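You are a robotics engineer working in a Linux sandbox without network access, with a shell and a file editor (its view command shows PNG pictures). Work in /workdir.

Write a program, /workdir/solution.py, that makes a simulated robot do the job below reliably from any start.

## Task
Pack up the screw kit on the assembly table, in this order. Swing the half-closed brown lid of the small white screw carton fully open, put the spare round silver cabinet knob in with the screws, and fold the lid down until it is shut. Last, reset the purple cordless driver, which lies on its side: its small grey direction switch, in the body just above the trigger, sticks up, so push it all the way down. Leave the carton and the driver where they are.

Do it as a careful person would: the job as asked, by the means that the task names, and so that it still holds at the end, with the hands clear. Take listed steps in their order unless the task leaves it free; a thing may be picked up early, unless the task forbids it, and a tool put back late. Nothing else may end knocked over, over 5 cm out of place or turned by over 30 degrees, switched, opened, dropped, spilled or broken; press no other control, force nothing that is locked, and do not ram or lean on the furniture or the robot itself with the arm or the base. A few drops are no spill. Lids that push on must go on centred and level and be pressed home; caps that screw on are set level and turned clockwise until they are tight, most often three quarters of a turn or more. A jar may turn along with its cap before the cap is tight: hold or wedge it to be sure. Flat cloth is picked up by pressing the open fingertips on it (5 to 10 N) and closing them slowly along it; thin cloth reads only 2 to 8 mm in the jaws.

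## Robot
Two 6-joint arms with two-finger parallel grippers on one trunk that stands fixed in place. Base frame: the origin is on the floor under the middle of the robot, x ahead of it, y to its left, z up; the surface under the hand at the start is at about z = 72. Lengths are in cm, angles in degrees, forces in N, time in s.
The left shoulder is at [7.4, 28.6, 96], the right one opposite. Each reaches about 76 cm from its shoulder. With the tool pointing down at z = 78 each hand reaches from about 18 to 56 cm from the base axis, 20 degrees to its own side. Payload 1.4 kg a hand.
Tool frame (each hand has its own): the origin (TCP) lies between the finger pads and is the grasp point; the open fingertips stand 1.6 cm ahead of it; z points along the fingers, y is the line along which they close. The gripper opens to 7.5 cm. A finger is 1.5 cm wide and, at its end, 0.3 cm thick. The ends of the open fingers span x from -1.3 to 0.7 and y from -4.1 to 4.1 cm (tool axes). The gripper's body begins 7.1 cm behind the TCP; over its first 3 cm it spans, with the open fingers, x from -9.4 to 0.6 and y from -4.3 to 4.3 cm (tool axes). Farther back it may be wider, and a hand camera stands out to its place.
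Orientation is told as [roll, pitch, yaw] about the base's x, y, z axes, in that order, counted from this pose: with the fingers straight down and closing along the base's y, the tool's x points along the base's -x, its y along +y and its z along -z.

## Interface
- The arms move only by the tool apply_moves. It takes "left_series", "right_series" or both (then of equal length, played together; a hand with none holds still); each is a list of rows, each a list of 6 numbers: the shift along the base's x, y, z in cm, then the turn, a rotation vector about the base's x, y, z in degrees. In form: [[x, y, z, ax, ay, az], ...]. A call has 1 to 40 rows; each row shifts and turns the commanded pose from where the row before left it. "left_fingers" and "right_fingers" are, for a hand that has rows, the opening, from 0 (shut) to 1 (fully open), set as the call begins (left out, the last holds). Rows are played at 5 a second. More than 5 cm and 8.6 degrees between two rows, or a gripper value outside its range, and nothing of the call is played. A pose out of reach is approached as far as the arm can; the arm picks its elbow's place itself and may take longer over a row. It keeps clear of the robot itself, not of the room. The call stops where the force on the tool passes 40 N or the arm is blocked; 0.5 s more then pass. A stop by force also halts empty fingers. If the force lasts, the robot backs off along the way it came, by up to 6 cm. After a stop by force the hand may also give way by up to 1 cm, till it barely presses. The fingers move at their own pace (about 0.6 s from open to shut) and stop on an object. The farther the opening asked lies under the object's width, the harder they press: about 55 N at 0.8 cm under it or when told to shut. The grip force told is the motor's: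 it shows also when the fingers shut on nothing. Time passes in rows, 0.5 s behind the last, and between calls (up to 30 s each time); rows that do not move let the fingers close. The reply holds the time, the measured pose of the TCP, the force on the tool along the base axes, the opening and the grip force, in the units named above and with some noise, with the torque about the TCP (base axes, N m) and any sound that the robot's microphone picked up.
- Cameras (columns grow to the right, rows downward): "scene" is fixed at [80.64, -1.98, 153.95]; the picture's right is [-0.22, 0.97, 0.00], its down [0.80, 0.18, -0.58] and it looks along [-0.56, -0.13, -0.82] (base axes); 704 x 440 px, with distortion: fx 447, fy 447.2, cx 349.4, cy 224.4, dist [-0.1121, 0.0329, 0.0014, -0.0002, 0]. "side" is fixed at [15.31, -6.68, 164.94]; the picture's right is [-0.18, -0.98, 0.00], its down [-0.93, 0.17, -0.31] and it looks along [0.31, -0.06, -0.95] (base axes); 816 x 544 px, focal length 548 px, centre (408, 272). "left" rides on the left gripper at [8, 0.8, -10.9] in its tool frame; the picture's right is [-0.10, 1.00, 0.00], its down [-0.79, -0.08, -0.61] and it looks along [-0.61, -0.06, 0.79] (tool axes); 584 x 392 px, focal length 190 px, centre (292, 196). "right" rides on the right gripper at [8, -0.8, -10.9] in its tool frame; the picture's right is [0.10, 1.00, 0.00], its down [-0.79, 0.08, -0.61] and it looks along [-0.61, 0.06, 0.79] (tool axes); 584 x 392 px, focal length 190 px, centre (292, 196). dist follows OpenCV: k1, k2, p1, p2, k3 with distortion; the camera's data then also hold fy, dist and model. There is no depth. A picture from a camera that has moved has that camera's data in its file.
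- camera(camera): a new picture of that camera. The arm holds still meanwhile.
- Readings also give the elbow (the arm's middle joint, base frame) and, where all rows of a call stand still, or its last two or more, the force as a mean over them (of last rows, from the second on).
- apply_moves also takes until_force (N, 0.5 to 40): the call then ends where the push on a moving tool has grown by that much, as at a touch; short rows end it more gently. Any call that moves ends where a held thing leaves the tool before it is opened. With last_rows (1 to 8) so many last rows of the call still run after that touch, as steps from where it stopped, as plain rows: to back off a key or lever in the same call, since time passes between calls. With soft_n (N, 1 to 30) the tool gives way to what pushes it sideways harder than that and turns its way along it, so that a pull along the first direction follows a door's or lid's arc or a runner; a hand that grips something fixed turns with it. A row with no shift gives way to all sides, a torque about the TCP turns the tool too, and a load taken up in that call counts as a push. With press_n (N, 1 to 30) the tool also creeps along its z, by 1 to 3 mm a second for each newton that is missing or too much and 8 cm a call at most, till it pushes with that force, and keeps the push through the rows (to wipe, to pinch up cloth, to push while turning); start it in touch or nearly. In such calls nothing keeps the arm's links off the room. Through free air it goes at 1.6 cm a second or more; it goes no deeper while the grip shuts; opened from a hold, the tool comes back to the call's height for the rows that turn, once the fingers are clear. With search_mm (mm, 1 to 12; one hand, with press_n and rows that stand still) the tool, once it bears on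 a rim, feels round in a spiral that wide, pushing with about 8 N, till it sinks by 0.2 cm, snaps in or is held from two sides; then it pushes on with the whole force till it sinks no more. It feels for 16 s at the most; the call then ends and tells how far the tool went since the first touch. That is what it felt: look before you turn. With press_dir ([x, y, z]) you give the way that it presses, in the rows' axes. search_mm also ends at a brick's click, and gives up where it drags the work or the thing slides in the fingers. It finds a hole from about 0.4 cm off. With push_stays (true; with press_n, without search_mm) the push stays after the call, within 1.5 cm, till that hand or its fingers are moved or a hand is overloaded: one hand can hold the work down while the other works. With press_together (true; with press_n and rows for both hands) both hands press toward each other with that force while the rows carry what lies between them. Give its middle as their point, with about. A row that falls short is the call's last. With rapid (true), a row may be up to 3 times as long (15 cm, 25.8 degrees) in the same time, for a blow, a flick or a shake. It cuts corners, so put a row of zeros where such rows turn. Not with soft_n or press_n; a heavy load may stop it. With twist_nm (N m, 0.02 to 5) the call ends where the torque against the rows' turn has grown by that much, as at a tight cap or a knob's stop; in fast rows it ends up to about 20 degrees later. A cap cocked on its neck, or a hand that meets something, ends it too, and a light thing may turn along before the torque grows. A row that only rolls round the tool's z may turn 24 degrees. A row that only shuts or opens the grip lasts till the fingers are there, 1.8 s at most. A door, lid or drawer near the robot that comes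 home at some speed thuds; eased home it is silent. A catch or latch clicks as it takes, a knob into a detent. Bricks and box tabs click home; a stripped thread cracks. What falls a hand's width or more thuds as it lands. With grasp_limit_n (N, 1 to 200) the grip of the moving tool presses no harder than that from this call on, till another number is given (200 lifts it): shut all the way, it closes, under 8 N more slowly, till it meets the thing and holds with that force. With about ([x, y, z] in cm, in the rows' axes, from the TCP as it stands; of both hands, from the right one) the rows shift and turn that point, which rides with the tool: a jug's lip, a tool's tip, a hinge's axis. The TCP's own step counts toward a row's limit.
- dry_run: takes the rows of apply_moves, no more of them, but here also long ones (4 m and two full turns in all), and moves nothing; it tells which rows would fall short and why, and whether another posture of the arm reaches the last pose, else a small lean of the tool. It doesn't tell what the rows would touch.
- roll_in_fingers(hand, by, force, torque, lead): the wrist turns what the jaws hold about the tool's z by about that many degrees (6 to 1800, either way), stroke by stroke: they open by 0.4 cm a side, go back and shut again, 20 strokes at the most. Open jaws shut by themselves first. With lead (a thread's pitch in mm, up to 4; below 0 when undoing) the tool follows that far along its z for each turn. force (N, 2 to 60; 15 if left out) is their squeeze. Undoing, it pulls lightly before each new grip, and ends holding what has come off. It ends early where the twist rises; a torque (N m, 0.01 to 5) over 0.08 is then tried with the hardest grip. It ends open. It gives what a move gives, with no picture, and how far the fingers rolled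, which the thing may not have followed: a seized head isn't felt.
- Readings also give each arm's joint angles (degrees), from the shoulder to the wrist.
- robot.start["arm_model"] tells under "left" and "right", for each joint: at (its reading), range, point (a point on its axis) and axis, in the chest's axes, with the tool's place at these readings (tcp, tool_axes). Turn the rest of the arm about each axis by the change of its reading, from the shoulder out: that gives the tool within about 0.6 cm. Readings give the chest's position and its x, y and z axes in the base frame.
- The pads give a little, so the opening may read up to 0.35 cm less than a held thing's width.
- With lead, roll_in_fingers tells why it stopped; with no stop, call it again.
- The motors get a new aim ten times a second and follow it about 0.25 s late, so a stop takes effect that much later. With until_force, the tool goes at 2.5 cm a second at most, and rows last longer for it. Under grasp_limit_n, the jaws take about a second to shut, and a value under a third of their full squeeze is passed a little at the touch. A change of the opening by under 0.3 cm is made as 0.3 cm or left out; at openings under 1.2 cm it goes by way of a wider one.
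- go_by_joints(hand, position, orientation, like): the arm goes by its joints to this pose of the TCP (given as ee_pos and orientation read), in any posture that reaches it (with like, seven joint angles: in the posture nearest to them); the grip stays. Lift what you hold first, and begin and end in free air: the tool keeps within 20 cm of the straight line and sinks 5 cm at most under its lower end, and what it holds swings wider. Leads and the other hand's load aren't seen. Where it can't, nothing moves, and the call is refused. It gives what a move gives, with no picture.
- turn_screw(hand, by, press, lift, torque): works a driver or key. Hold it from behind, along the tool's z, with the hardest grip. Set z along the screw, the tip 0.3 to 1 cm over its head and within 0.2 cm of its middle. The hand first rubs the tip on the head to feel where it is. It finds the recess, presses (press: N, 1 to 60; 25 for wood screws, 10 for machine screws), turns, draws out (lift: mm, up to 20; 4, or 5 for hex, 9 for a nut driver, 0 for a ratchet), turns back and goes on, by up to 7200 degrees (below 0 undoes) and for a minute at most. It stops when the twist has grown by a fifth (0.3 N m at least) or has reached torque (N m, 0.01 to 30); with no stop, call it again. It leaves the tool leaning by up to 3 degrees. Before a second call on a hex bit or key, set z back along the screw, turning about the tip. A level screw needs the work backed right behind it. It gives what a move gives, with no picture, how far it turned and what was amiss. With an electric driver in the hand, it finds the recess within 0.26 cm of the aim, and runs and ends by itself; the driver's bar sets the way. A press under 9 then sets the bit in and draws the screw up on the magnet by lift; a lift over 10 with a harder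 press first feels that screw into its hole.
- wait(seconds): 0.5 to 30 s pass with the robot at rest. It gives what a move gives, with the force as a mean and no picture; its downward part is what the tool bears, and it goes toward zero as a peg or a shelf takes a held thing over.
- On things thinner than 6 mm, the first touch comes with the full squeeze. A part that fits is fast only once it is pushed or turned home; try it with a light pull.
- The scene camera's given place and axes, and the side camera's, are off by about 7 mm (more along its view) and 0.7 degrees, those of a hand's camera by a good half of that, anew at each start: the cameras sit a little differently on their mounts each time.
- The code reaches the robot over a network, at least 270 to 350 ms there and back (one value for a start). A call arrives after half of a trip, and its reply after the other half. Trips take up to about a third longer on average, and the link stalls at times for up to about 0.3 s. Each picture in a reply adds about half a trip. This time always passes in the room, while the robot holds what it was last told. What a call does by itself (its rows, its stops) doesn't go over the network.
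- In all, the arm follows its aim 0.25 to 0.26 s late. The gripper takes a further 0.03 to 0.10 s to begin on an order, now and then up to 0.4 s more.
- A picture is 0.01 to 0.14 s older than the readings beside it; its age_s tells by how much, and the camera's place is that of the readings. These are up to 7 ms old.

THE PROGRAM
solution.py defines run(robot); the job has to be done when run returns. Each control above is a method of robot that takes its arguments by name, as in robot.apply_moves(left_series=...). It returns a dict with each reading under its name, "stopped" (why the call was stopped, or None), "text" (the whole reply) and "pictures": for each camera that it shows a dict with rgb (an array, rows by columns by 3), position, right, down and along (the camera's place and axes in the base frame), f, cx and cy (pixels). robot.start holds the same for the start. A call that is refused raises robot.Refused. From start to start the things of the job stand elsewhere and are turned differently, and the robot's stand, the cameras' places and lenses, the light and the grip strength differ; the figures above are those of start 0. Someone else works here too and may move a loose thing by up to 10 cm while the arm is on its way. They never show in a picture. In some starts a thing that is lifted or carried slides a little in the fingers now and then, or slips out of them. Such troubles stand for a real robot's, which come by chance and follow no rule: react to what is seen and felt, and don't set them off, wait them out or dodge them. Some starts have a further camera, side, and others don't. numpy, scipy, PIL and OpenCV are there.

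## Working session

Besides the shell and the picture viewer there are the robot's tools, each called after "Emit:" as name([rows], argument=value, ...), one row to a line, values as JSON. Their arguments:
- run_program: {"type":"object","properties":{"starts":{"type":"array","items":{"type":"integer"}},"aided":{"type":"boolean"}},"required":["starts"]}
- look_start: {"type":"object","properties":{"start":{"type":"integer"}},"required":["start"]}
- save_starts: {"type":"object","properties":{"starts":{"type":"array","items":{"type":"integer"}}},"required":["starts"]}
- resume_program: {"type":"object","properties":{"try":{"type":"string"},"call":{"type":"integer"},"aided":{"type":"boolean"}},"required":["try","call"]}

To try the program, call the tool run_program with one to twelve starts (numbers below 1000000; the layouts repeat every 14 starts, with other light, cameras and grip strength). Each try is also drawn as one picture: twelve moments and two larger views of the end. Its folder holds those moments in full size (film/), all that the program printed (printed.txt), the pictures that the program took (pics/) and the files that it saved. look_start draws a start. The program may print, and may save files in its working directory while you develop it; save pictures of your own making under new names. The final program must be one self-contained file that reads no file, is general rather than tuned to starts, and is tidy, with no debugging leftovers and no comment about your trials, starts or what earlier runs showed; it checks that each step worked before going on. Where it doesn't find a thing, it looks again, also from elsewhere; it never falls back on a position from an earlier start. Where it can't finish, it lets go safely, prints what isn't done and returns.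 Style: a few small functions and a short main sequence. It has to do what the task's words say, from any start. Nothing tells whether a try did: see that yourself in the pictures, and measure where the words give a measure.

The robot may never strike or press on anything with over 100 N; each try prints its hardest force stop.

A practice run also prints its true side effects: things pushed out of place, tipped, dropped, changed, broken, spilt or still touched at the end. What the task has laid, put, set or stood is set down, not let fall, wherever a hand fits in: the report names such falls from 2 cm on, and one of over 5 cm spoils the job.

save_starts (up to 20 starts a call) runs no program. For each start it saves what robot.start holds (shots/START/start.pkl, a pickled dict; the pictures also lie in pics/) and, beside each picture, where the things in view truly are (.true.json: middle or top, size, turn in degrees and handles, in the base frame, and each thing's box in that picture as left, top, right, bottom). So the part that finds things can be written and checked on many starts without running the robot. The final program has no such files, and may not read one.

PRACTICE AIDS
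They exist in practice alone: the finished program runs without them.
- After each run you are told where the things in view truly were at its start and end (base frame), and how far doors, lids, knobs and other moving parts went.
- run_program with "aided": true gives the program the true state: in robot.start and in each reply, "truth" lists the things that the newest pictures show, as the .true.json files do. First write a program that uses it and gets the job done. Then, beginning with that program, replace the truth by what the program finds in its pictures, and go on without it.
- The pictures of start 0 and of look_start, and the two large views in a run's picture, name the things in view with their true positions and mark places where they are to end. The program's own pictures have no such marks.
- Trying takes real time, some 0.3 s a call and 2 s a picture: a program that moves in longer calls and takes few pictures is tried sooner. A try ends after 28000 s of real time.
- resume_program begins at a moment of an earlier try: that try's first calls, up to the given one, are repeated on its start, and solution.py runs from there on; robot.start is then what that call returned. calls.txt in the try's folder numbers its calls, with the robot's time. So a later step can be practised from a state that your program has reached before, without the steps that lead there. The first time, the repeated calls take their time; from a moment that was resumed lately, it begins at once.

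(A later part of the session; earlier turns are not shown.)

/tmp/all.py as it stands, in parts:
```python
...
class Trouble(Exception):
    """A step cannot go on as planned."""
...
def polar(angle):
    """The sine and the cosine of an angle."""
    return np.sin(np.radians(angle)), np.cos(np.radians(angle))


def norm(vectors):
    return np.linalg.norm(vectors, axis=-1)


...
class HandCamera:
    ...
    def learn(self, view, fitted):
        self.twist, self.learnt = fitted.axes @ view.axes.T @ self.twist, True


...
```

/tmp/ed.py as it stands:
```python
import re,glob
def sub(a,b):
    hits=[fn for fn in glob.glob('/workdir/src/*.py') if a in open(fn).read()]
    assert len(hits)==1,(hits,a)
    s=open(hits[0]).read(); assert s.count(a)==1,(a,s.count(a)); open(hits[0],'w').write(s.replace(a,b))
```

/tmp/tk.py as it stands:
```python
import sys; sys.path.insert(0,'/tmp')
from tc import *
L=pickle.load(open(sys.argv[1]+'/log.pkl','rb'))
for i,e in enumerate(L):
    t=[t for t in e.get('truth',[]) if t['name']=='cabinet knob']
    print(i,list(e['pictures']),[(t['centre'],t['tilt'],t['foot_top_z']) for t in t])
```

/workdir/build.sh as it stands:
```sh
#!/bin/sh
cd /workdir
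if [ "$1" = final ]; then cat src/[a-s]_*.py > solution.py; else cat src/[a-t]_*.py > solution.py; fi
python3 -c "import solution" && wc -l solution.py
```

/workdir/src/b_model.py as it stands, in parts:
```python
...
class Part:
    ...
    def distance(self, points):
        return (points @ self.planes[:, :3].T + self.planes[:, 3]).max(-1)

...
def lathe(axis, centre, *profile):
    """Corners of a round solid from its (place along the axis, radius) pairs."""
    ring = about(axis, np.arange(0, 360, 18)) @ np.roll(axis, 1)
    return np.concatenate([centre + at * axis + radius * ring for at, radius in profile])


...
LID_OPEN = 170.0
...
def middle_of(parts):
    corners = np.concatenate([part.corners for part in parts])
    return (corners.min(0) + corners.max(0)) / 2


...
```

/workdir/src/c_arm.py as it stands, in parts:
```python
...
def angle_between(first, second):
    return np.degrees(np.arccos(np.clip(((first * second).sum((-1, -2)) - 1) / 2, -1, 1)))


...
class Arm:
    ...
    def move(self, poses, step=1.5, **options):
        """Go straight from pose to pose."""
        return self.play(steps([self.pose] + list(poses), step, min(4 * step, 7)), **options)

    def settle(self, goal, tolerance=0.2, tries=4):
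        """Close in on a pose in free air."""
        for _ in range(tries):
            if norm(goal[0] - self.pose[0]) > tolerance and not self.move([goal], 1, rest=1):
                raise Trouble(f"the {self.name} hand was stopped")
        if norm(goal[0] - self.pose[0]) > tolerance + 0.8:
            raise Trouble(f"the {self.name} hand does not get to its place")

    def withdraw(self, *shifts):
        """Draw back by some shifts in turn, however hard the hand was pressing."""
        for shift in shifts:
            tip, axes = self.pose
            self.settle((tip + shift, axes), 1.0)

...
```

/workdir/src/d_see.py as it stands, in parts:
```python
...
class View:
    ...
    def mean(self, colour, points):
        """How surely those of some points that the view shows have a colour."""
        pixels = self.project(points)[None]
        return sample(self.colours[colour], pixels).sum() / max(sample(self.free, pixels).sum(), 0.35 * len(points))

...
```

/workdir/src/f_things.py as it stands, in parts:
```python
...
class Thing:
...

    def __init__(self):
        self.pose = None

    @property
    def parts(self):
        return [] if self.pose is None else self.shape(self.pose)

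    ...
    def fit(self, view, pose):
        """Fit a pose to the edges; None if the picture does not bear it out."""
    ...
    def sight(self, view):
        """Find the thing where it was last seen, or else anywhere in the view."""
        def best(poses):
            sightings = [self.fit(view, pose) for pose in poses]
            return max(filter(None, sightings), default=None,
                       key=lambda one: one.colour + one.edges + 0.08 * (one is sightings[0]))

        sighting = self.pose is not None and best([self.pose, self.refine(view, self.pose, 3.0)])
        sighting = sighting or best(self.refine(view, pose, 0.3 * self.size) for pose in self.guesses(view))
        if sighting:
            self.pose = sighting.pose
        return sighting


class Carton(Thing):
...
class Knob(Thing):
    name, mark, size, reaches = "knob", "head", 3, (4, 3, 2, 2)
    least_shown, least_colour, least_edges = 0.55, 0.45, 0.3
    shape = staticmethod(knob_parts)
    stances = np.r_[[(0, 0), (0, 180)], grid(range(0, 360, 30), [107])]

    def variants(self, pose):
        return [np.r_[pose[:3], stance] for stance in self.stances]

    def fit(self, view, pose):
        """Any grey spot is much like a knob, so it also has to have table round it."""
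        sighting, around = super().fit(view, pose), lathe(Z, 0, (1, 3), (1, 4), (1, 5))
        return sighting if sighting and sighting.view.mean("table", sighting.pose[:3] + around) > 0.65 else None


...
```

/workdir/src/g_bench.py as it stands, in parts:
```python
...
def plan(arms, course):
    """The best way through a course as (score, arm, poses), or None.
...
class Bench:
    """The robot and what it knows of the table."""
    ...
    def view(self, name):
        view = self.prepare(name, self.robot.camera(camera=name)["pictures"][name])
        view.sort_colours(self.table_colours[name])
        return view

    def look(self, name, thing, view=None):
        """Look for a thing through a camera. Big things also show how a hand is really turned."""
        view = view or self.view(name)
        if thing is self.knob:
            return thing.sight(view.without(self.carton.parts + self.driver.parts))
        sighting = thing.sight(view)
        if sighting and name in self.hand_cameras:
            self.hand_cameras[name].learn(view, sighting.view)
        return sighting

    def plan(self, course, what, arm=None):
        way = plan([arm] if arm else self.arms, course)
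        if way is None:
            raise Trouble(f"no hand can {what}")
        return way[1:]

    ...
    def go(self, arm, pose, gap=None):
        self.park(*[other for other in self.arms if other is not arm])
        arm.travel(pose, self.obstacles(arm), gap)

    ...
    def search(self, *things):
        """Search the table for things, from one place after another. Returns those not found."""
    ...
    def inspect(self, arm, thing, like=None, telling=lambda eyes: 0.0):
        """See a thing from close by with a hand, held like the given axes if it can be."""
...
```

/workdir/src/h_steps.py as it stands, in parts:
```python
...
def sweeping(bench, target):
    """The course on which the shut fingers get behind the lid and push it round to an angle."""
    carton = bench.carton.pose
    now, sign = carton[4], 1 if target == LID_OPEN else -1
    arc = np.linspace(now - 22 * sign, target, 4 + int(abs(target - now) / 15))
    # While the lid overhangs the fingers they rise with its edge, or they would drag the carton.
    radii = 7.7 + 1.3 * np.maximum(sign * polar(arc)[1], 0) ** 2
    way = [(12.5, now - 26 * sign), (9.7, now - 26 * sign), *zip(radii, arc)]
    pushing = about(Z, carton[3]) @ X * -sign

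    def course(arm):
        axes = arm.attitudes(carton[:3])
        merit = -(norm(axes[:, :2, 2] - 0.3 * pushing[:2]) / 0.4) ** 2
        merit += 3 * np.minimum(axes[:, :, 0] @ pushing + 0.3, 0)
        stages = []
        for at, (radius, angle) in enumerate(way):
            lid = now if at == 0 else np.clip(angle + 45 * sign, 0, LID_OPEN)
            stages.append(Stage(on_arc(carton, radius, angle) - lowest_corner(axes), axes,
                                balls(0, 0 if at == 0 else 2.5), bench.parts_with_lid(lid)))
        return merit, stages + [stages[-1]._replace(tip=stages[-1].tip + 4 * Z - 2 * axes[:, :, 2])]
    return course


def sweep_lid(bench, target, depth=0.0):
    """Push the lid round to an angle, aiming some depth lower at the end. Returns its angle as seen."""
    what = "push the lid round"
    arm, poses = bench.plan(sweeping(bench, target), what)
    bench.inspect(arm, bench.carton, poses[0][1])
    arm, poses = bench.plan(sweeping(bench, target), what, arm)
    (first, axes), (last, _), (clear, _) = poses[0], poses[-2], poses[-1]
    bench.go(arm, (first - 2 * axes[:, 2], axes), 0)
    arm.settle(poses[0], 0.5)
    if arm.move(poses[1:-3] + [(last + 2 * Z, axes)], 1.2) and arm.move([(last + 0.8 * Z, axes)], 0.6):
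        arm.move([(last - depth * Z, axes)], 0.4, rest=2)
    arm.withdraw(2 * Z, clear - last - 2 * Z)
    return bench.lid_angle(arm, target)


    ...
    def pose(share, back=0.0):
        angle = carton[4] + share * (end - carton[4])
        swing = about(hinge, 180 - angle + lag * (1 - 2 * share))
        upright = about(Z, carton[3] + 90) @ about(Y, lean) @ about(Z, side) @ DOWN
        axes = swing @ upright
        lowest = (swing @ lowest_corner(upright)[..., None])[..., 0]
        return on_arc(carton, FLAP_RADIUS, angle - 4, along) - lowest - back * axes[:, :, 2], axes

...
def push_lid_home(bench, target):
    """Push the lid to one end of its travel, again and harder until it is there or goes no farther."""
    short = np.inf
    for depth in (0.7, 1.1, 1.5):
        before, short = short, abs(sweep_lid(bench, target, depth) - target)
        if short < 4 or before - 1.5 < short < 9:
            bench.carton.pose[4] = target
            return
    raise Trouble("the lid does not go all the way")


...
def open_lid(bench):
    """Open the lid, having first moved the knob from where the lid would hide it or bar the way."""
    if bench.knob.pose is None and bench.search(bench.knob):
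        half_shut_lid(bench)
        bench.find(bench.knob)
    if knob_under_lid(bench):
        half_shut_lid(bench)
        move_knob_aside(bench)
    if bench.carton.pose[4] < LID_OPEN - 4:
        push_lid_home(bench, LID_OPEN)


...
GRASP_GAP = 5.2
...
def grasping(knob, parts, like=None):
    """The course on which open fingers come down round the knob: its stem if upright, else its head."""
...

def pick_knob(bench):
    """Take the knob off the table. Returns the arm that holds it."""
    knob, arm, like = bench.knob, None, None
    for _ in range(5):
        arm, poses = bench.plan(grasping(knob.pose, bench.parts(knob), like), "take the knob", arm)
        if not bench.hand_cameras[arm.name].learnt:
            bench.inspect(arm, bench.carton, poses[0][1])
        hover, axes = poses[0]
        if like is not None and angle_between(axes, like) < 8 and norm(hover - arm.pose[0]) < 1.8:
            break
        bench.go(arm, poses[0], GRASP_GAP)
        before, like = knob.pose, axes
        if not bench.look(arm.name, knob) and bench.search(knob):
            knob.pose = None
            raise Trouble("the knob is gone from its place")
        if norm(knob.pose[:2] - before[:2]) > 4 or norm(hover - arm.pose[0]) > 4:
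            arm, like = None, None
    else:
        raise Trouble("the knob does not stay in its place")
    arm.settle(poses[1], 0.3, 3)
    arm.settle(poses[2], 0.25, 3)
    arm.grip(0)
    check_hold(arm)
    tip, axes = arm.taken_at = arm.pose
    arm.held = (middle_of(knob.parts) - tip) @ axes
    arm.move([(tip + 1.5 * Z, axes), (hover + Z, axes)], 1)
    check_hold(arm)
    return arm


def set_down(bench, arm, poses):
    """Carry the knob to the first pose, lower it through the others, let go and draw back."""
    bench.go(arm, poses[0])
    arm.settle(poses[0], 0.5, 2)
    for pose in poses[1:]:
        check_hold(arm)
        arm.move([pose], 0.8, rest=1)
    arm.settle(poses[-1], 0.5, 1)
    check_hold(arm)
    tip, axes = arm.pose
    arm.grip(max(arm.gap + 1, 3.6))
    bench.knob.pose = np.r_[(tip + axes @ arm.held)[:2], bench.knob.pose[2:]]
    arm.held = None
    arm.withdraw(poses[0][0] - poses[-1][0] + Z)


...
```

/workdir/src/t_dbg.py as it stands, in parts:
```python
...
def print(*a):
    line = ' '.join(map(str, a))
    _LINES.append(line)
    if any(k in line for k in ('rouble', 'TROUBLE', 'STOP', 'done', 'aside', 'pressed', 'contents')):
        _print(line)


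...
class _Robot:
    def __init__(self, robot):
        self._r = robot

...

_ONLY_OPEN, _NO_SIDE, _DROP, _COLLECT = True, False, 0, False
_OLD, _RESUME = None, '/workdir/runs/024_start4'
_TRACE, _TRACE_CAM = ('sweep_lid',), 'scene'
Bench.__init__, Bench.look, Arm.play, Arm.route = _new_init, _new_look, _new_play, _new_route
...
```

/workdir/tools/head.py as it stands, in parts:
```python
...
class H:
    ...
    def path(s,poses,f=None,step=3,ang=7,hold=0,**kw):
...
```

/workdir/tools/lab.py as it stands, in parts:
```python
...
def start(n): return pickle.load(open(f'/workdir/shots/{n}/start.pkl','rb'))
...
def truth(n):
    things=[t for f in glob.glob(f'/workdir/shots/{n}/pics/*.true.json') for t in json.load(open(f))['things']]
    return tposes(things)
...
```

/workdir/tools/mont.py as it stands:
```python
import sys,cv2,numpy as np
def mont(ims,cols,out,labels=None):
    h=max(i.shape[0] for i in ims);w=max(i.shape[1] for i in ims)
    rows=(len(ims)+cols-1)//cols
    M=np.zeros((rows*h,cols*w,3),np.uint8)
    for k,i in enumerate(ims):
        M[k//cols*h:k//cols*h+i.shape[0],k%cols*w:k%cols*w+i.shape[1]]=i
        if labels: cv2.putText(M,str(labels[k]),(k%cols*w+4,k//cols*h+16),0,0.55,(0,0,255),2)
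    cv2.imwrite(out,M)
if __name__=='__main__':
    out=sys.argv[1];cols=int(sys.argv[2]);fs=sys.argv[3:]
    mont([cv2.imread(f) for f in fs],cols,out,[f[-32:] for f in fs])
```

View /workdir/view/a.png

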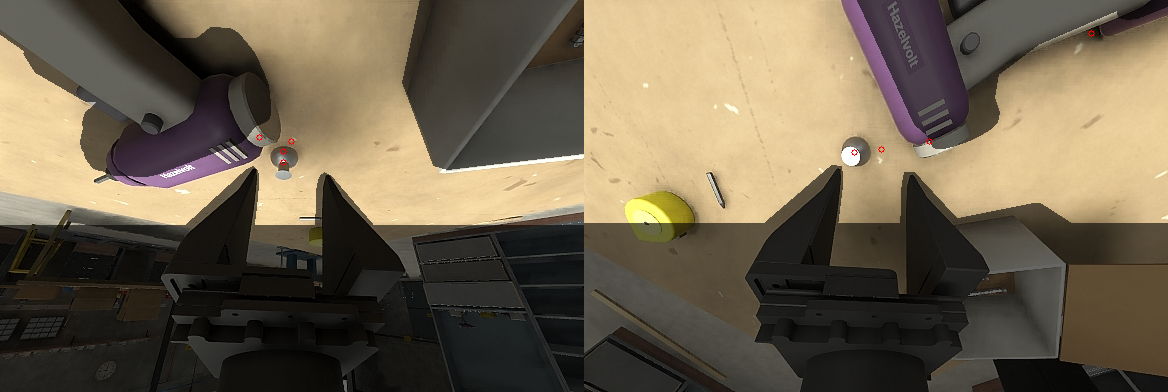

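```bash
cd /workdir && cat > /tmp/kb.py <<'E'
import pickle,numpy as np
D=pickle.load(open('/tmp/kd.pkl','rb'))
D=[f for f in D if '012_start9' not in f['d'] and f['shown']>0.6 and f['colour']>0.45 and f['edges']>0.25 and f['ringshown']>0.35]
for w in ((1,1,1),(1,1,0.5),(2,1,1),(1,2,0.5)):
    s=lambda f:w[0]*f['ring']+w[1]*f['colour']+w[2]*f['edges']
    print(w,'neg',np.sort([s(f) for f in D if f['err']>5])[-8:].round(2),'pos',np.sort([s(f) for f in D if f['err']<1.5])[:8].round(2))
E
python3 /tmp/kb.py
```

```text
(1, 1, 1) neg [1.42 1.44 1.47 1.48 1.6  1.65 1.68 1.79] pos [1.54 1.92 1.92 1.94 1.94 1.95 1.95 1.95]
(1, 1, 0.5) neg [1.19 1.2  1.21 1.23 1.39 1.44 1.46 1.55] pos [1.22 1.7  1.7  1.71 1.74 1.75 1.75 1.75]
(2, 1, 1) neg [1.79 1.82 1.89 1.91 2.23 2.36 2.41 2.45] pos [1.99 2.75 2.78 2.78 2.78 2.83 2.84 2.86]
(1, 2, 0.5) neg [1.78 1.79 1.82 1.84 1.94 1.96 1.97 2.19] pos [1.68 2.19 2.19 2.2  2.24 2.26 2.26 2.26]
```

```bash
cd /workdir && python3 - <<'E'
import sys; sys.path.insert(0,'/tmp')
from ed import *
sub('least_shown, least_colour, least_edges = 0.55, 0.45, 0.3','least_shown, least_colour, least_edges = 0.55, 0.45, 0.25')
sub('''        """Any grey spot is much like a knob, so it also has to have table round it."""
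        sighting, around = super().fit(view, pose), lathe(Z, 0, (1, 3), (1, 4), (1, 5))
        return sighting if sighting and sighting.view.mean("table", sighting.pose[:3] + around) > 0.65 else None
''','''        """Any grey spot is much like a knob, so the weaker its fit, the more table it needs round it."""
        sighting = super().fit(view, pose)
        bare = sighting and sighting.view.mean("table", lathe(Z, sighting.pose[:3], (1, 3), (1, 4), (1, 5)))
        return sighting if sighting and bare + sighting.colour + sighting.edges > 1.85 else None
''')
sub('''    def __init__(self):
        self.pose = None
''','''    def __init__(self):
        self.pose, self.seen_by_hand = None, False
''')
sub('''        if sighting and name in self.hand_cameras:
            self.hand_cameras[name].learn(view, sighting.view)
''','''        if sighting:
            thing.seen_by_hand = name in self.hand_cameras
            if thing.seen_by_hand:
                self.hand_cameras[name].learn(view, sighting.view)
''')
sub('''def pick_knob(bench):
    """Take the knob off the table. Returns the arm that holds it."""
    knob, arm, like = bench.knob, None, None
    for _ in range(5):
        arm, poses = bench.plan(grasping(knob.pose, bench.parts(knob), like), "take the knob", arm)
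        if not bench.hand_cameras[arm.name].learnt:
            bench.inspect(arm, bench.carton, poses[0][1])
        hover, axes = poses[0]
        if like is not None and angle_between(axes, like) < 8 and norm(hover - arm.pose[0]) < 1.8:
            break
        bench.go(arm, poses[0], GRASP_GAP)
        before, like = knob.pose, axes
        if not bench.look(arm.name, knob) and bench.search(knob):
            knob.pose = None
            raise Trouble("the knob is gone from its place")
        if norm(knob.pose[:2] - before[:2]) > 4 or norm(hover - arm.pose[0]) > 4:
            arm, like = None, None
    else:
        raise Trouble("the knob does not stay in its place")
    arm.settle(poses[1], 0.3, 3)
''','''def see_neighbours(bench, arm, like):
    """The fixed cameras are some way off, so the hand itself has to see what stands near the knob."""
    for thing in (bench.carton, bench.driver):
        near = min(part.distance(bench.knob.pose[:3] + 2 * Z) for part in thing.parts) < 8
        if (near and not thing.seen_by_hand) or not bench.hand_cameras[arm.name].learnt:
            bench.look(arm.name, bench.knob, bench.inspect(arm, thing, like).view)


def hover_over_knob(bench):
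    """Bring a hand over the knob until it sees it where expected. Returns the arm and its way down."""
    knob, what = bench.knob, "take the knob"
    for _ in range(6):
        arm, poses = bench.plan(grasping(knob.pose, bench.parts(knob)), what)
        see_neighbours(bench, arm, poses[0][1])
        for _ in range(3):
            hover, axes = poses[0]
            bench.go(arm, poses[0], GRASP_GAP)
            before = knob.pose
            if not bench.look(arm.name, knob):
                if bench.search(knob):
                    knob.pose = None
                    raise Trouble("the knob is gone from its place")
                break
            if norm(knob.pose[:2] - before[:2]) > 4:
                break
            arm, poses = bench.plan(grasping(knob.pose, bench.parts(knob), axes), what, arm)
            if angle_between(poses[0][1], axes) < 8 and norm(poses[0][0] - arm.pose[0]) < 1.8:
                return arm, poses
    raise Trouble("the knob does not stay in its place")


def pick_knob(bench):
    """Take the knob off the table. Returns the arm that holds it."""
    arm, poses = hover_over_knob(bench)
    arm.settle(poses[1], 0.3, 3)
''')
sub('''    arm.held = (middle_of(knob.parts) - tip) @ axes
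    arm.move([(tip + 1.5 * Z, axes), (hover + Z, axes)], 1)
''','''    arm.held = (middle_of(bench.knob.parts) - tip) @ axes
    arm.move([(tip + 1.5 * Z, axes), (poses[0][0] + Z, axes)], 1)
''')
sub('''    def settle(self, goal, tolerance=0.2, tries=4):
        """Close in on a pose in free air."""''','''    def settle(self, goal, tolerance=0.2, tries=4, leeway=0.8):
        """Close in on a pose; it is a trouble to stay short of the tolerance by more than the leeway."""''')
sub('> tolerance + 0.8:','> tolerance + leeway:')
sub('''    arm.settle(poses[-1], 0.5, 1)
''','''    arm.settle(poses[-1], 0.8, 1, leeway=1.4)  # The knob may come to rest on the screws.
''')
sub('''    radii = 7.7 + 1.3 * np.maximum(sign * polar(arc)[1], 0) ** 2
''','''    # When it is open they keep nearer to the hinge, or they would lift it again by its flap.
    overhang = sign * polar(arc)[1]
    radii = 7.7 + 1.3 * np.maximum(overhang, 0) ** 2 + 0.7 * (sign > 0) * np.minimum(overhang, 0)
''')
sub('''        return merit, stages + [stages[-1]._replace(tip=stages[-1].tip + 4 * Z - 2 * axes[:, :, 2])]
''','''        clear = stages[-1].tip + 4 * Z - 2 * axes[:, :, 2] - 1.5 * (sign > 0) * pushing
        return merit, stages + [stages[-1]._replace(tip=clear)]
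''')
sub('''    arm.withdraw(2 * Z, clear - last - 2 * Z)
''','''    arm.withdraw((clear - last) * [0.35, 0.35, 0.4], (clear - last) * [0.65, 0.65, 0.6])
''')
sub('''        if short < 4 or before - 1.5 < short < 9:''','''        if short < (7 if target == LID_OPEN else 4) or before - 1.5 < short < 9:''')
sub('if bench.carton.pose[4] < LID_OPEN - 4:','if bench.carton.pose[4] < LID_OPEN - 7:')
E
grep -n "def push_lid_home" -A12 src/h_steps.py
```

```text
89:def push_lid_home(bench, target):
90-    """Push the lid to one end of its travel, again and harder until it is there or goes no farther."""
91-    short = np.inf
92-    for depth in (0.7, 1.1, 1.5):
93-        before, short = short, abs(sweep_lid(bench, target, depth) - target)
94-        if short < (7 if target == LID_OPEN else 4) or before - 1.5 < short < 9:
95-            bench.carton.pose[4] = target
96-            return
97-    raise Trouble("the lid does not go all the way")
98-
99-
100-def half_shut_lid(bench):
101-    """Bring the lid to where it overhangs no part of the table."""
```

```bash
cd /workdir && python3 - <<'E'
import sys; sys.path.insert(0,'/tmp')
from ed import *
sub('arm.withdraw((clear - last) * [0.35, 0.35, 0.4], (clear - last) * [0.65, 0.65, 0.6])','arm.withdraw(0.4 * (clear - last), 0.6 * (clear - last))')
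sub('''    knob, what = bench.knob, "take the knob"
    for _ in range(6):
        arm, poses = bench.plan(grasping(knob.pose, bench.parts(knob)), what)
        see_neighbours(bench, arm, poses[0][1])
        for _ in range(3):
            hover, axes = poses[0]
            bench.go(arm, poses[0], GRASP_GAP)
            before = knob.pose
            if not bench.look(arm.name, knob):
                if bench.search(knob):
                    knob.pose = None
                    raise Trouble("the knob is gone from its place")
                break
            if norm(knob.pose[:2] - before[:2]) > 4:
                break
            arm, poses = bench.plan(grasping(knob.pose, bench.parts(knob), axes), what, arm)
            if angle_between(poses[0][1], axes) < 8 and norm(poses[0][0] - arm.pose[0]) < 1.8:
                return arm, poses
    raise Trouble("the knob does not stay in its place")
''','''    knob = bench.knob

    def way(arm=None, like=None):
        return bench.plan(grasping(knob.pose, bench.parts(knob), like), "take the knob", arm)

    for _ in range(4):
        arm, poses = way()
        see_neighbours(bench, arm, poses[0][1])
        poses = way(arm)[1]
        for _ in range(3):
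            bench.go(arm, poses[0], GRASP_GAP)
            before, axes = knob.pose, poses[0][1]
            if not bench.look(arm.name, knob):
                if bench.search(knob):
                    knob.pose = None
                    raise Trouble("the knob is gone from its place")
                break
            if norm(knob.pose[:2] - before[:2]) > 4:
                break
            poses = way(arm, axes)[1]
            if angle_between(poses[0][1], axes) < 8 and norm(poses[0][0] - arm.pose[0]) < 1.8:
                return arm, poses
    raise Trouble("the knob does not stay in its place")
''')
sub("= True, False, 0, False","= False, False, 0, False")
sub("_TRACE, _TRACE_CAM = ('sweep_lid',), 'scene'","_TRACE, _TRACE_CAM = (), 'scene'")
E
./build.sh && cat > /tmp/po.py <<'E'
import sys;sys.path.insert(0,'/workdir/tools')
from lab import *
class FR:
    def __init__(s,n):s.start=start(n)
for n in range(14):
    b=Bench(FR(n));T=truth(n);T.setdefault('driver',np.array([{1:67.2}.get(n%14,62.2),{7:-21,13:-21}.get(n%14,-16),72,-18,.8]))
    for th in b.things:th.pose=np.nan_to_num(T[th.name],nan=.8)
    out=[]
    for a in (39.8,150,160):
        b.carton.pose[4]=a; w=plan(b.arms,sweeping(b,170)); out.append(w and f'{w[1].name[0]} {w[0]:.1f}')
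    print(n,out)
E
python3 /tmp/po.py
```

```text
1548 solution.py
0 ['r -0.0', 'r -0.0', 'r -0.0']
1 ['r -0.6', 'l -0.1', 'l -0.1']
2 ['l -0.1', 'l -0.0', 'l -0.0']
3 ['r -0.0', 'r -0.0', 'r -0.0']
4 ['l -0.0', 'l -0.0', 'l -0.0']
5 ['r -0.0', 'r -0.0', 'r -0.0']
6 ['l -0.1', 'l -0.0', 'l -0.0']
7 ['l -0.2', 'r -0.0', 'r -0.0']
8 ['r -0.0', 'r -0.0', 'r -0.0']
9 ['r -0.8', 'l -0.4', 'l -0.4']
10 ['r -1.1', 'r -0.0', 'r -0.0']
11 ['r -0.1', 'r -0.0', 'r -0.0']
12 ['l -0.1', 'r -0.0', 'r -0.0']
13 ['l -0.0', 'r -0.0', 'r -0.0']
```

Emit:
run_program(starts=[204,203,207,208,209,210], aided=true)

```text
start 204: the program ran to its end; ended at 228 s after 81 calls; force stops 0; side effects: none; picture: runs/032_start204/film.png
truly, at the start (base frame, cm): carton lid middle [37.4, -3.4, 83.1], turned to 39.8 degrees (shut 0.0, open 170.0); cabinet knob middle [60.7, -2.7, 73.3], turned 149.0 degrees; open screw carton middle [37.7, -4.1, 75.7], turned 114.0 degrees; cordless driver direction switch middle [62.2, -16.0, 75.5], slid to 0.8 (shut 0.0, open 0.8); carcass screw middle [34.3, -7.1, 72.8], turned 121.0 degrees; carcass screw middle [36.2, -5.7, 72.8], turned 116.0 degrees; carcass screw middle [37.0, -2.9, 72.8], turned 112.0 degrees; carcass screw middle [41.3, -1.5, 72.8], turned 121.0 degrees; carcass screw middle [40.0, -4.1, 72.8], turned 120.0 degrees; battery pack middle [59.0, -29.7, 75.7], turned -18.0 degrees; cordless driver middle [63.5, -19.2, 75.2], turned -18.0 degrees; cordless driver trigger middle [64.4, -18.3, 75.1], slid to -0.0 (shut 0.0, open 0.8)
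truly, at the end (base frame, cm): carton lid middle [38.8, -4.5, 79.6], turned to -0.0 degrees (shut 0.0, open 170.0); cabinet knob middle [38.4, -0.7, 73.7], turned 74.0 degrees; open screw carton middle [38.5, -4.1, 75.7], turned 122.0 degrees; cordless driver direction switch middle [62.2, -16.0, 74.7], slid to -0.0 (shut 0.0, open 0.8)
truly, parts that move: carton lid turns from 0 (shut) to 170 (open) degrees: 39.8 at the start, -0 to 170 on the way, -0 at the end; cordless driver direction switch slides from 0 (shut) to 8 (open) mm: 8 at the start, -0 to 8 on the way, -0 at the end; cordless driver trigger slides from 0 (shut) to 8 (open) mm: -0 at the start, -0 to -0 on the way, -0 at the end; battery release button turns from 0 (shut) to 10 (open) degrees: -0 at the start, -0 to -0 on the way, -0 at the end; cordless driver chuck turns from 0 (shut) to 360 (open) degrees: -0 at the start, -0 to -0 on the way, -0 at the end
   contents 1.52
   pressed [ 0.02  0.04 -0.04] [-1.  0. 13.]
All done.

start 203: the program ran to its end; ended at 322 s after 112 calls; force stops 0; side effects: none; picture: runs/032_start203/film.png
truly, at the start (base frame, cm): carton lid middle [42.7, -10.4, 83.1], turned to 39.8 degrees (shut 0.0, open 170.0); cabinet knob middle [55.2, -8.5, 73.3], turned 69.0 degrees; open screw carton middle [43.1, -9.7, 75.7], turned -119.0 degrees; cordless driver direction switch middle [62.2, -21.0, 75.5], slid to 0.8 (shut 0.0, open 0.8); carcass screw middle [38.8, -8.4, 72.8], turned -112.0 degrees; carcass screw middle [42.6, -11.0, 72.8], turned -121.0 degrees; carcass screw middle [41.7, -7.8, 72.8], turned -113.0 degrees; battery pack middle [59.0, -34.8, 75.7], turned -18.0 degrees
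truly, at the end (base frame, cm): carton lid middle [43.4, -8.7, 79.6], turned to -0.0 degrees (shut 0.0, open 170.0); cabinet knob middle [42.3, -7.9, 73.7], turned 68.0 degrees; open screw carton middle [43.1, -9.1, 75.7], turned -121.0 degrees; cordless driver direction switch middle [62.1, -21.1, 74.7], slid to -0.0 (shut 0.0, open 0.8)
truly, parts that move: carton lid turns from 0 (shut) to 170 (open) degrees: 39.8 at the start, -0 to 170 on the way, -0 at the end; cordless driver direction switch slides from 0 (shut) to 8 (open) mm: 8 at the start, -0 to 8 on the way, -0 at the end; cordless driver trigger slides from 0 (shut) to 8 (open) mm: -0 at the start, -0 to -0 on the way, -0 at the end; battery release button turns from 0 (shut) to 10 (open) degrees: -0 at the start, -0 to -0 on the way, -0 at the end; cordless driver chuck turns from 0 (shut) to 360 (open) degrees: -0 at the start, -0 to -0 on the way, -0 at the end
  STOP right stopped in row 7 (right hand): the held thing left the tool; the commanded pose is now the measured one | []
Trouble: the knob is not in the fingers.
   contents 0.40
   contents 0.40
   contents 1.40
   pressed [ 0.09  0.08 -0.05] [ 2.  0. 12.]
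All done.

start 207: the program ran to its end; ended at 233 s after 87 calls; force stops 0; side effects: none; picture: runs/032_start207/film.png
truly, at the start (base frame, cm): carton lid middle [44.9, -11.9, 83.1], turned to 39.8 degrees (shut 0.0, open 170.0); cabinet knob middle [46.5, 8.3, 73.3], turned 146.0 degrees; open screw carton middle [44.1, -12.1, 75.7], turned 11.0 degrees; cordless driver direction switch middle [62.2, -16.0, 75.5], slid to 0.8 (shut 0.0, open 0.8); carcass screw middle [43.6, -14.3, 72.8], turned 17.0 degrees; carcass screw middle [45.9, -16.2, 72.8], turned 19.0 degrees; carcass screw middle [42.8, -10.3, 72.8], turned 13.0 degrees; carcass screw middle [45.4, -11.7, 72.8], turned 9.0 degrees; battery pack middle [59.0, -29.8, 75.7], turned -18.0 degrees; cordless driver middle [63.4, -19.2, 75.2], turned -18.0 degrees; cordless driver trigger middle [64.4, -18.4, 75.1], slid to -0.0 (shut 0.0, open 0.8)
truly, at the end (base frame, cm): carton lid middle [43.2, -12.2, 79.6], turned to -0.0 degrees (shut 0.0, open 170.0); cabinet knob middle [42.9, -15.6, 74.2], turned 171.0 degrees; open screw carton middle [43.6, -12.1, 75.7], turned 11.0 degrees; cordless driver direction switch middle [62.1, -16.1, 74.7], slid to -0.0 (shut 0.0, open 0.8)
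truly, parts that move: carton lid turns from 0 (shut) to 170 (open) degrees: 39.8 at the start, -0 to 170 on the way, -0 at the end; cordless driver direction switch slides from 0 (shut) to 8 (open) mm: 8 at the start, -0 to 8 on the way, -0 at the end; cordless driver trigger slides from 0 (shut) to 8 (open) mm: -0 at the start, -0 to -0 on the way, -0 at the end; cordless driver chuck turns from 0 (shut) to 360 (open) degrees: -0 at the start, -0 to -0 on the way, -0 at the end
   contents 1.60
   pressed [ 0.39  0.17 -0.16] [ 1.  0. 12.]
All done.

start 208: the program ran to its end; ended at 236 s after 85 calls; force stops 0; side effects: none; picture: runs/032_start208/film.png
truly, at the start (base frame, cm): carton lid middle [38.0, 5.3, 83.1], turned to 39.8 degrees (shut 0.0, open 170.0); cabinet knob middle [59.6, 10.5, 73.3], turned 102.0 degrees; open screw carton middle [37.5, 5.9, 75.7], turned -47.0 degrees; cordless driver direction switch middle [62.2, -16.0, 75.5], slid to 0.8 (shut 0.0, open 0.8); carcass screw middle [35.3, 5.2, 72.8], turned -41.0 degrees; carcass screw middle [38.4, 7.9, 72.8], turned -45.0 degrees; carcass screw middle [39.7, 9.8, 72.8], turned -41.0 degrees; carcass screw middle [38.5, 5.1, 72.8], turned -49.0 degrees; carcass screw middle [34.9, 2.3, 72.8], turned -40.0 degrees
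truly, at the end (base frame, cm): carton lid middle [37.2, 6.5, 79.6], turned to -0.0 degrees (shut 0.0, open 170.0); cabinet knob middle [36.3, 6.5, 74.1], turned -75.0 degrees; open screw carton middle [37.5, 6.2, 75.7], turned -49.0 degrees; cordless driver direction switch middle [62.2, -16.0, 74.7], slid to -0.0 (shut 0.0, open 0.8)
truly, parts that move: carton lid turns from 0 (shut) to 170 (open) degrees: 39.8 at the start, -0 to 170 on the way, -0 at the end; cordless driver direction switch slides from 0 (shut) to 8 (open) mm: 8 at the start, -0 to 8 on the way, -0 at the end; cordless driver trigger slides from 0 (shut) to 8 (open) mm: -0 at the start, -0 to -0 on the way, -0 at the end; cordless driver chuck turns from 0 (shut) to 360 (open) degrees: -0 at the start, -0 to -0 on the way, -0 at the end; battery release button turns from 0 (shut) to 10 (open) degrees: -0 at the start, -0 to -0 on the way, -0 at the end
   contents 1.44
   pressed [-0.03  0.06  0.01] [ 0. -2. 13.]
All done.

start 209: the program ran to its end; ended at 197 s after 77 calls; force stops 0; side effects: none; picture: runs/032_start209/film.png
truly, at the start (base frame, cm): carton lid middle [35.6, 1.6, 83.1], turned to 39.8 degrees (shut 0.0, open 170.0); cabinet knob middle [58.8, 6.2, 73.3], turned -127.0 degrees; open screw carton middle [35.1, 1.0, 75.7], turned 53.0 degrees; cordless driver direction switch middle [62.2, -21.0, 75.5], slid to 0.8 (shut 0.0, open 0.8); carcass screw middle [30.9, 2.5, 72.8], turned 59.0 degrees; carcass screw middle [36.2, -1.0, 72.8], turned 59.0 degrees; carcass screw middle [32.9, 1.6, 72.8], turned 55.0 degrees; carcass screw middle [39.1, -0.9, 72.8], turned 60.0 degrees; carcass screw middle [35.8, 2.2, 72.8], turned 51.0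 degrees; cordless driver middle [63.5, -24.2, 75.2], turned -18.0 degrees; battery pack middle [59.0, -34.7, 75.7], turned -18.0 degrees; cordless driver trigger middle [64.4, -23.3, 75.1], slid to -0.0 (shut 0.0, open 0.8)
truly, at the end (base frame, cm): carton lid middle [34.5, 0.5, 79.6], turned to -0.0 degrees (shut 0.0, open 170.0); cabinet knob middle [34.9, 0.9, 74.1], turned -149.0 degrees; open screw carton middle [34.8, 0.9, 75.7], turned 53.0 degrees; cordless driver direction switch middle [62.2, -21.0, 74.7], slid to -0.0 (shut 0.0, open 0.8)
truly, parts that move: carton lid turns from 0 (shut) to 170 (open) degrees: 39.8 at the start, -0 to 170 on the way, -0 at the end; cordless driver direction switch slides from 0 (shut) to 8 (open) mm: 8 at the start, -0 to 8 on the way, -0 at the end; cordless driver trigger slides from 0 (shut) to 8 (open) mm: -0 at the start, -0 to -0 on the way, -0 at the end; cordless driver chuck turns from 0 (shut) to 360 (open) degrees: -0 at the start, -0 to -0 on the way, -0 at the end; battery release button turns from 0 (shut) to 10 (open) degrees: -0 at the start, -0 to -0 on the way, -0 at the end
   contents 1.52
   pressed [ 0.05  0.12 -0.22] [ 3.  0. 13.]
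All done.

start 210: the program ran to its end; ended at 191 s after 79 calls; force stops 0; side effects: none; picture: runs/032_start210/film.png
truly, at the start (base frame, cm): carton lid middle [37.1, -11.3, 83.1], turned to 39.8 degrees (shut 0.0, open 170.0); cabinet knob middle [54.2, -2.0, 73.3], turned 173.0 degrees; open screw carton middle [37.0, -10.5, 75.7], turned -84.0 degrees; cordless driver direction switch middle [62.2, -16.0, 75.5], slid to 0.8 (shut 0.0, open 0.8); carcass screw middle [34.8, -9.8, 72.8], turned -78.0 degrees; carcass screw middle [32.7, -11.9, 72.8], turned -77.0 degrees; carcass screw middle [37.3, -11.8, 72.8], turned -86.0 degrees; carcass screw middle [39.0, -9.4, 72.8], turned -82.0 degrees; carcass screw middle [41.1, -8.7, 72.8], turned -78.0 degrees; battery pack middle [59.0, -29.8, 75.7], turned -18.0 degrees; battery release button middle [64.5, -31.8, 75.7], turned to -0.0 degrees (shut 0.0, open 10.0); cordless driver middle [63.4, -19.2, 75.2], turned -18.0 degrees; cordless driver trigger middle [64.4, -18.4, 75.1], slid to -0.0 (shut 0.0, open 0.8)
truly, at the end (base frame, cm): carton lid middle [37.0, -9.8, 79.6], turned to -0.0 degrees (shut 0.0, open 170.0); cabinet knob middle [36.4, -8.2, 74.0], turned 134.0 degrees; open screw carton middle [37.0, -10.3, 75.7], turned -87.0 degrees; cordless driver direction switch middle [62.2, -16.1, 74.7], slid to -0.0 (shut 0.0, open 0.8)
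truly, parts that move: carton lid turns from 0 (shut) to 170 (open) degrees: 39.8 at the start, -0 to 170 on the way, -0 at the end; cordless driver direction switch slides from 0 (shut) to 8 (open) mm: 8 at the start, -0 to 8 on the way, -0 at the end; battery release button turns from 0 (shut) to 10 (open) degrees: -0 at the start, -0 to -0 on the way, -0 at the end; cordless driver trigger slides from 0 (shut) to 8 (open) mm: -0 at the start, -0 to -0 on the way, -0 at the end; cordless driver chuck turns from 0 (shut) to 360 (open) degrees: -0 at the start, -0 to -0 on the way, -0 at the end
   contents 1.40
   pressed [0.23 0.26 0.16] [ 0. -1. 12.]
All done.
```

```bash
cd /workdir && ls runs | tail -7 && wc -l solution.py && grep -v "carton\|driver" runs/032_start203/debug.txt | cut -c1-130 | head -24; python3 /tmp/tk.py runs/032_start203 | cut -c1-80 | uniq -f2; python3 - <<'E'
import pickle,numpy as np
np.set_printoptions(precision=1,suppress=True,linewidth=200)
M=pickle.load(open('/workdir/runs/032_start203/moves.pkl','rb'))
for i,m in enumerate(M):
    if m['stopped']:
        for k in M[i-4:i+1]: print(k['t'],k['n'],k['pose'][0],k['gap'],k['grip'],k['F'],k['joints'])
        print(m['text'])
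E
```

```text
031_start204
032_start203
032_start204
032_start207
032_start208
032_start209
032_start210
1548 solution.py
cameras ['scene', 'right', 'left', 'side']
  #1 scene knob [53.6 -9.7 72.  -3.9 -0. ] c0.74 e0.89 err [-1.6 -1.2 -0.  -3.9 -0. ]
sweep_lid 10.8
pack_knob 47.2
pick_knob 47.2
  #4 right knob NOT SEEN []
  #5 right knob NOT SEEN []
  #6 right knob [55.4 -7.8 71.9  3.5 -0. ] c0.82 e0.79 err [ 0.2  0.7 -0.1  3.5 -0. ]
  #7 right knob [55.4 -7.7 72.3  3.3  0. ] c0.81 e0.85 err [0.2 0.8 0.3 3.3 0. ]
  STOP right stopped in row 7 (right hand): the held thing left the tool; the commanded pose is now the measured one | []
Trouble: the knob is not in the fingers.
let_go 90.0
pack_knob 107.9
knob_packed 107.9
   contents 0.40
   contents 0.40
  #12 scene knob [ 52.9 -10.4  72.  177.6 107. ] c0.77 e0.69 err [ -1.2  -1.4  -0.  177.6 107. ]
pick_knob 137.5
  #13 right knob NOT SEEN []
  #14 right knob NOT SEEN []
  #15 right knob [ 54.7  -8.7  71.9 325.9 107. ] c0.74 e0.50 err [  0.6   0.3  -0.1 -34.1 107. ]
  #16 right knob [54.3 -8.3 72.1 -3.8  0. ] c0.81 e0.95 err [ 0.2  0.7  0.1 -3.8  0. ]
set_down 177.2
knob_packed 193.2
0 ['scene', 'right', 'left', 'side'] [([55.2, -8.5, 73.3], 0, [72.0, 74.7])]
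1 ['scene'] [([55.2, -8.5, 73.3], 0, [72.0, 74.7])]
8 ['scene'] [([54.1, -9.0, 73.3], 0, [72.0, 74.7])]
17 ['right'] [([42.5, -8.9, 85.9], 9, [84.2, 87.6])]
18 ['right'] [([42.2, -8.6, 73.7], 0, [72.4, 75.1])]
20 ['left'] [([42.3, -7.9, 73.7], 0, [72.4, 75.1])]
81.4 1 [55.1 -7.5 76.8] 5.21 0.0 [1.1 0.3 1.7] [20.6 67.9  0.  43.8 57.5 89.6 56.4]
82.8 1 [54.8 -7.7 76. ] 5.21 0.0 [ 8.7  3.3 -0.3] [20.5 69.9  0.  41.7 59.1 89.6 56.1]
84.5 3 [55.1 -7.5 74. ] 5.21 0.1 [-6.  -1.7  1.4] [20.6 72.2  0.  41.5 56.6 89.6 56.1]
87.3 0 [55.3 -7.4 74. ] 1.65 38.6 [6.4 2.3 3.3] [20.6 72.4  0.  41.5 55.9 89.3 56.1]
90.0 7 [53.8 -7.9 78.1] 0.0 39.6 [0.5 0.5 0.3] [20.6 66.8  0.  43.1 62.1 89.2 56.1]
t: 90.0
left_ee_pos: [10.61, 54.4, 99.73]
left_orientation: [-1.1, -15.0, 80.0]
left_ft_force: [-0.4, -0.3, 0.0]
left_wrist_torque: [0.0, -0.01, 0.03]
left_finger_gap: 7.49
left_grasp_force: 0.0
left_joint angles: [-80.1, -9.4, 0.0, 108.6, 65.8, 88.9, -0.1]
left_elbow: [5.6, 27.71, 122.01]
right_ee_pos: [53.58, -8.01, 79.65]
right_orientation: [7.2, -3.8, -35.7]
right_ft_force: [0.5, 0.5, 0.3]
right_wrist_torque: [-0.01, 0.01, 0.02]
right_finger_gap: 0.0
right_grasp_force: 39.6
right_joint angles: [20.6, 66.8, 0.0, 43.1, 62.1, 89.2, 56.1]
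right_elbow: [30.62, -20.8, 106.41]
right joints allow a turn about the tool's z of: [60.0, -30.0]
chest position: [0.0, 0.02, 95.98]
chest axes: [[1.0, 0.0, 0.0], [0.0, 1.0, 0.0], [0.0, 0.0, 1.0]]
stopped in row 7 (right hand): the held thing left the tool; the commanded pose is now the measured one
```

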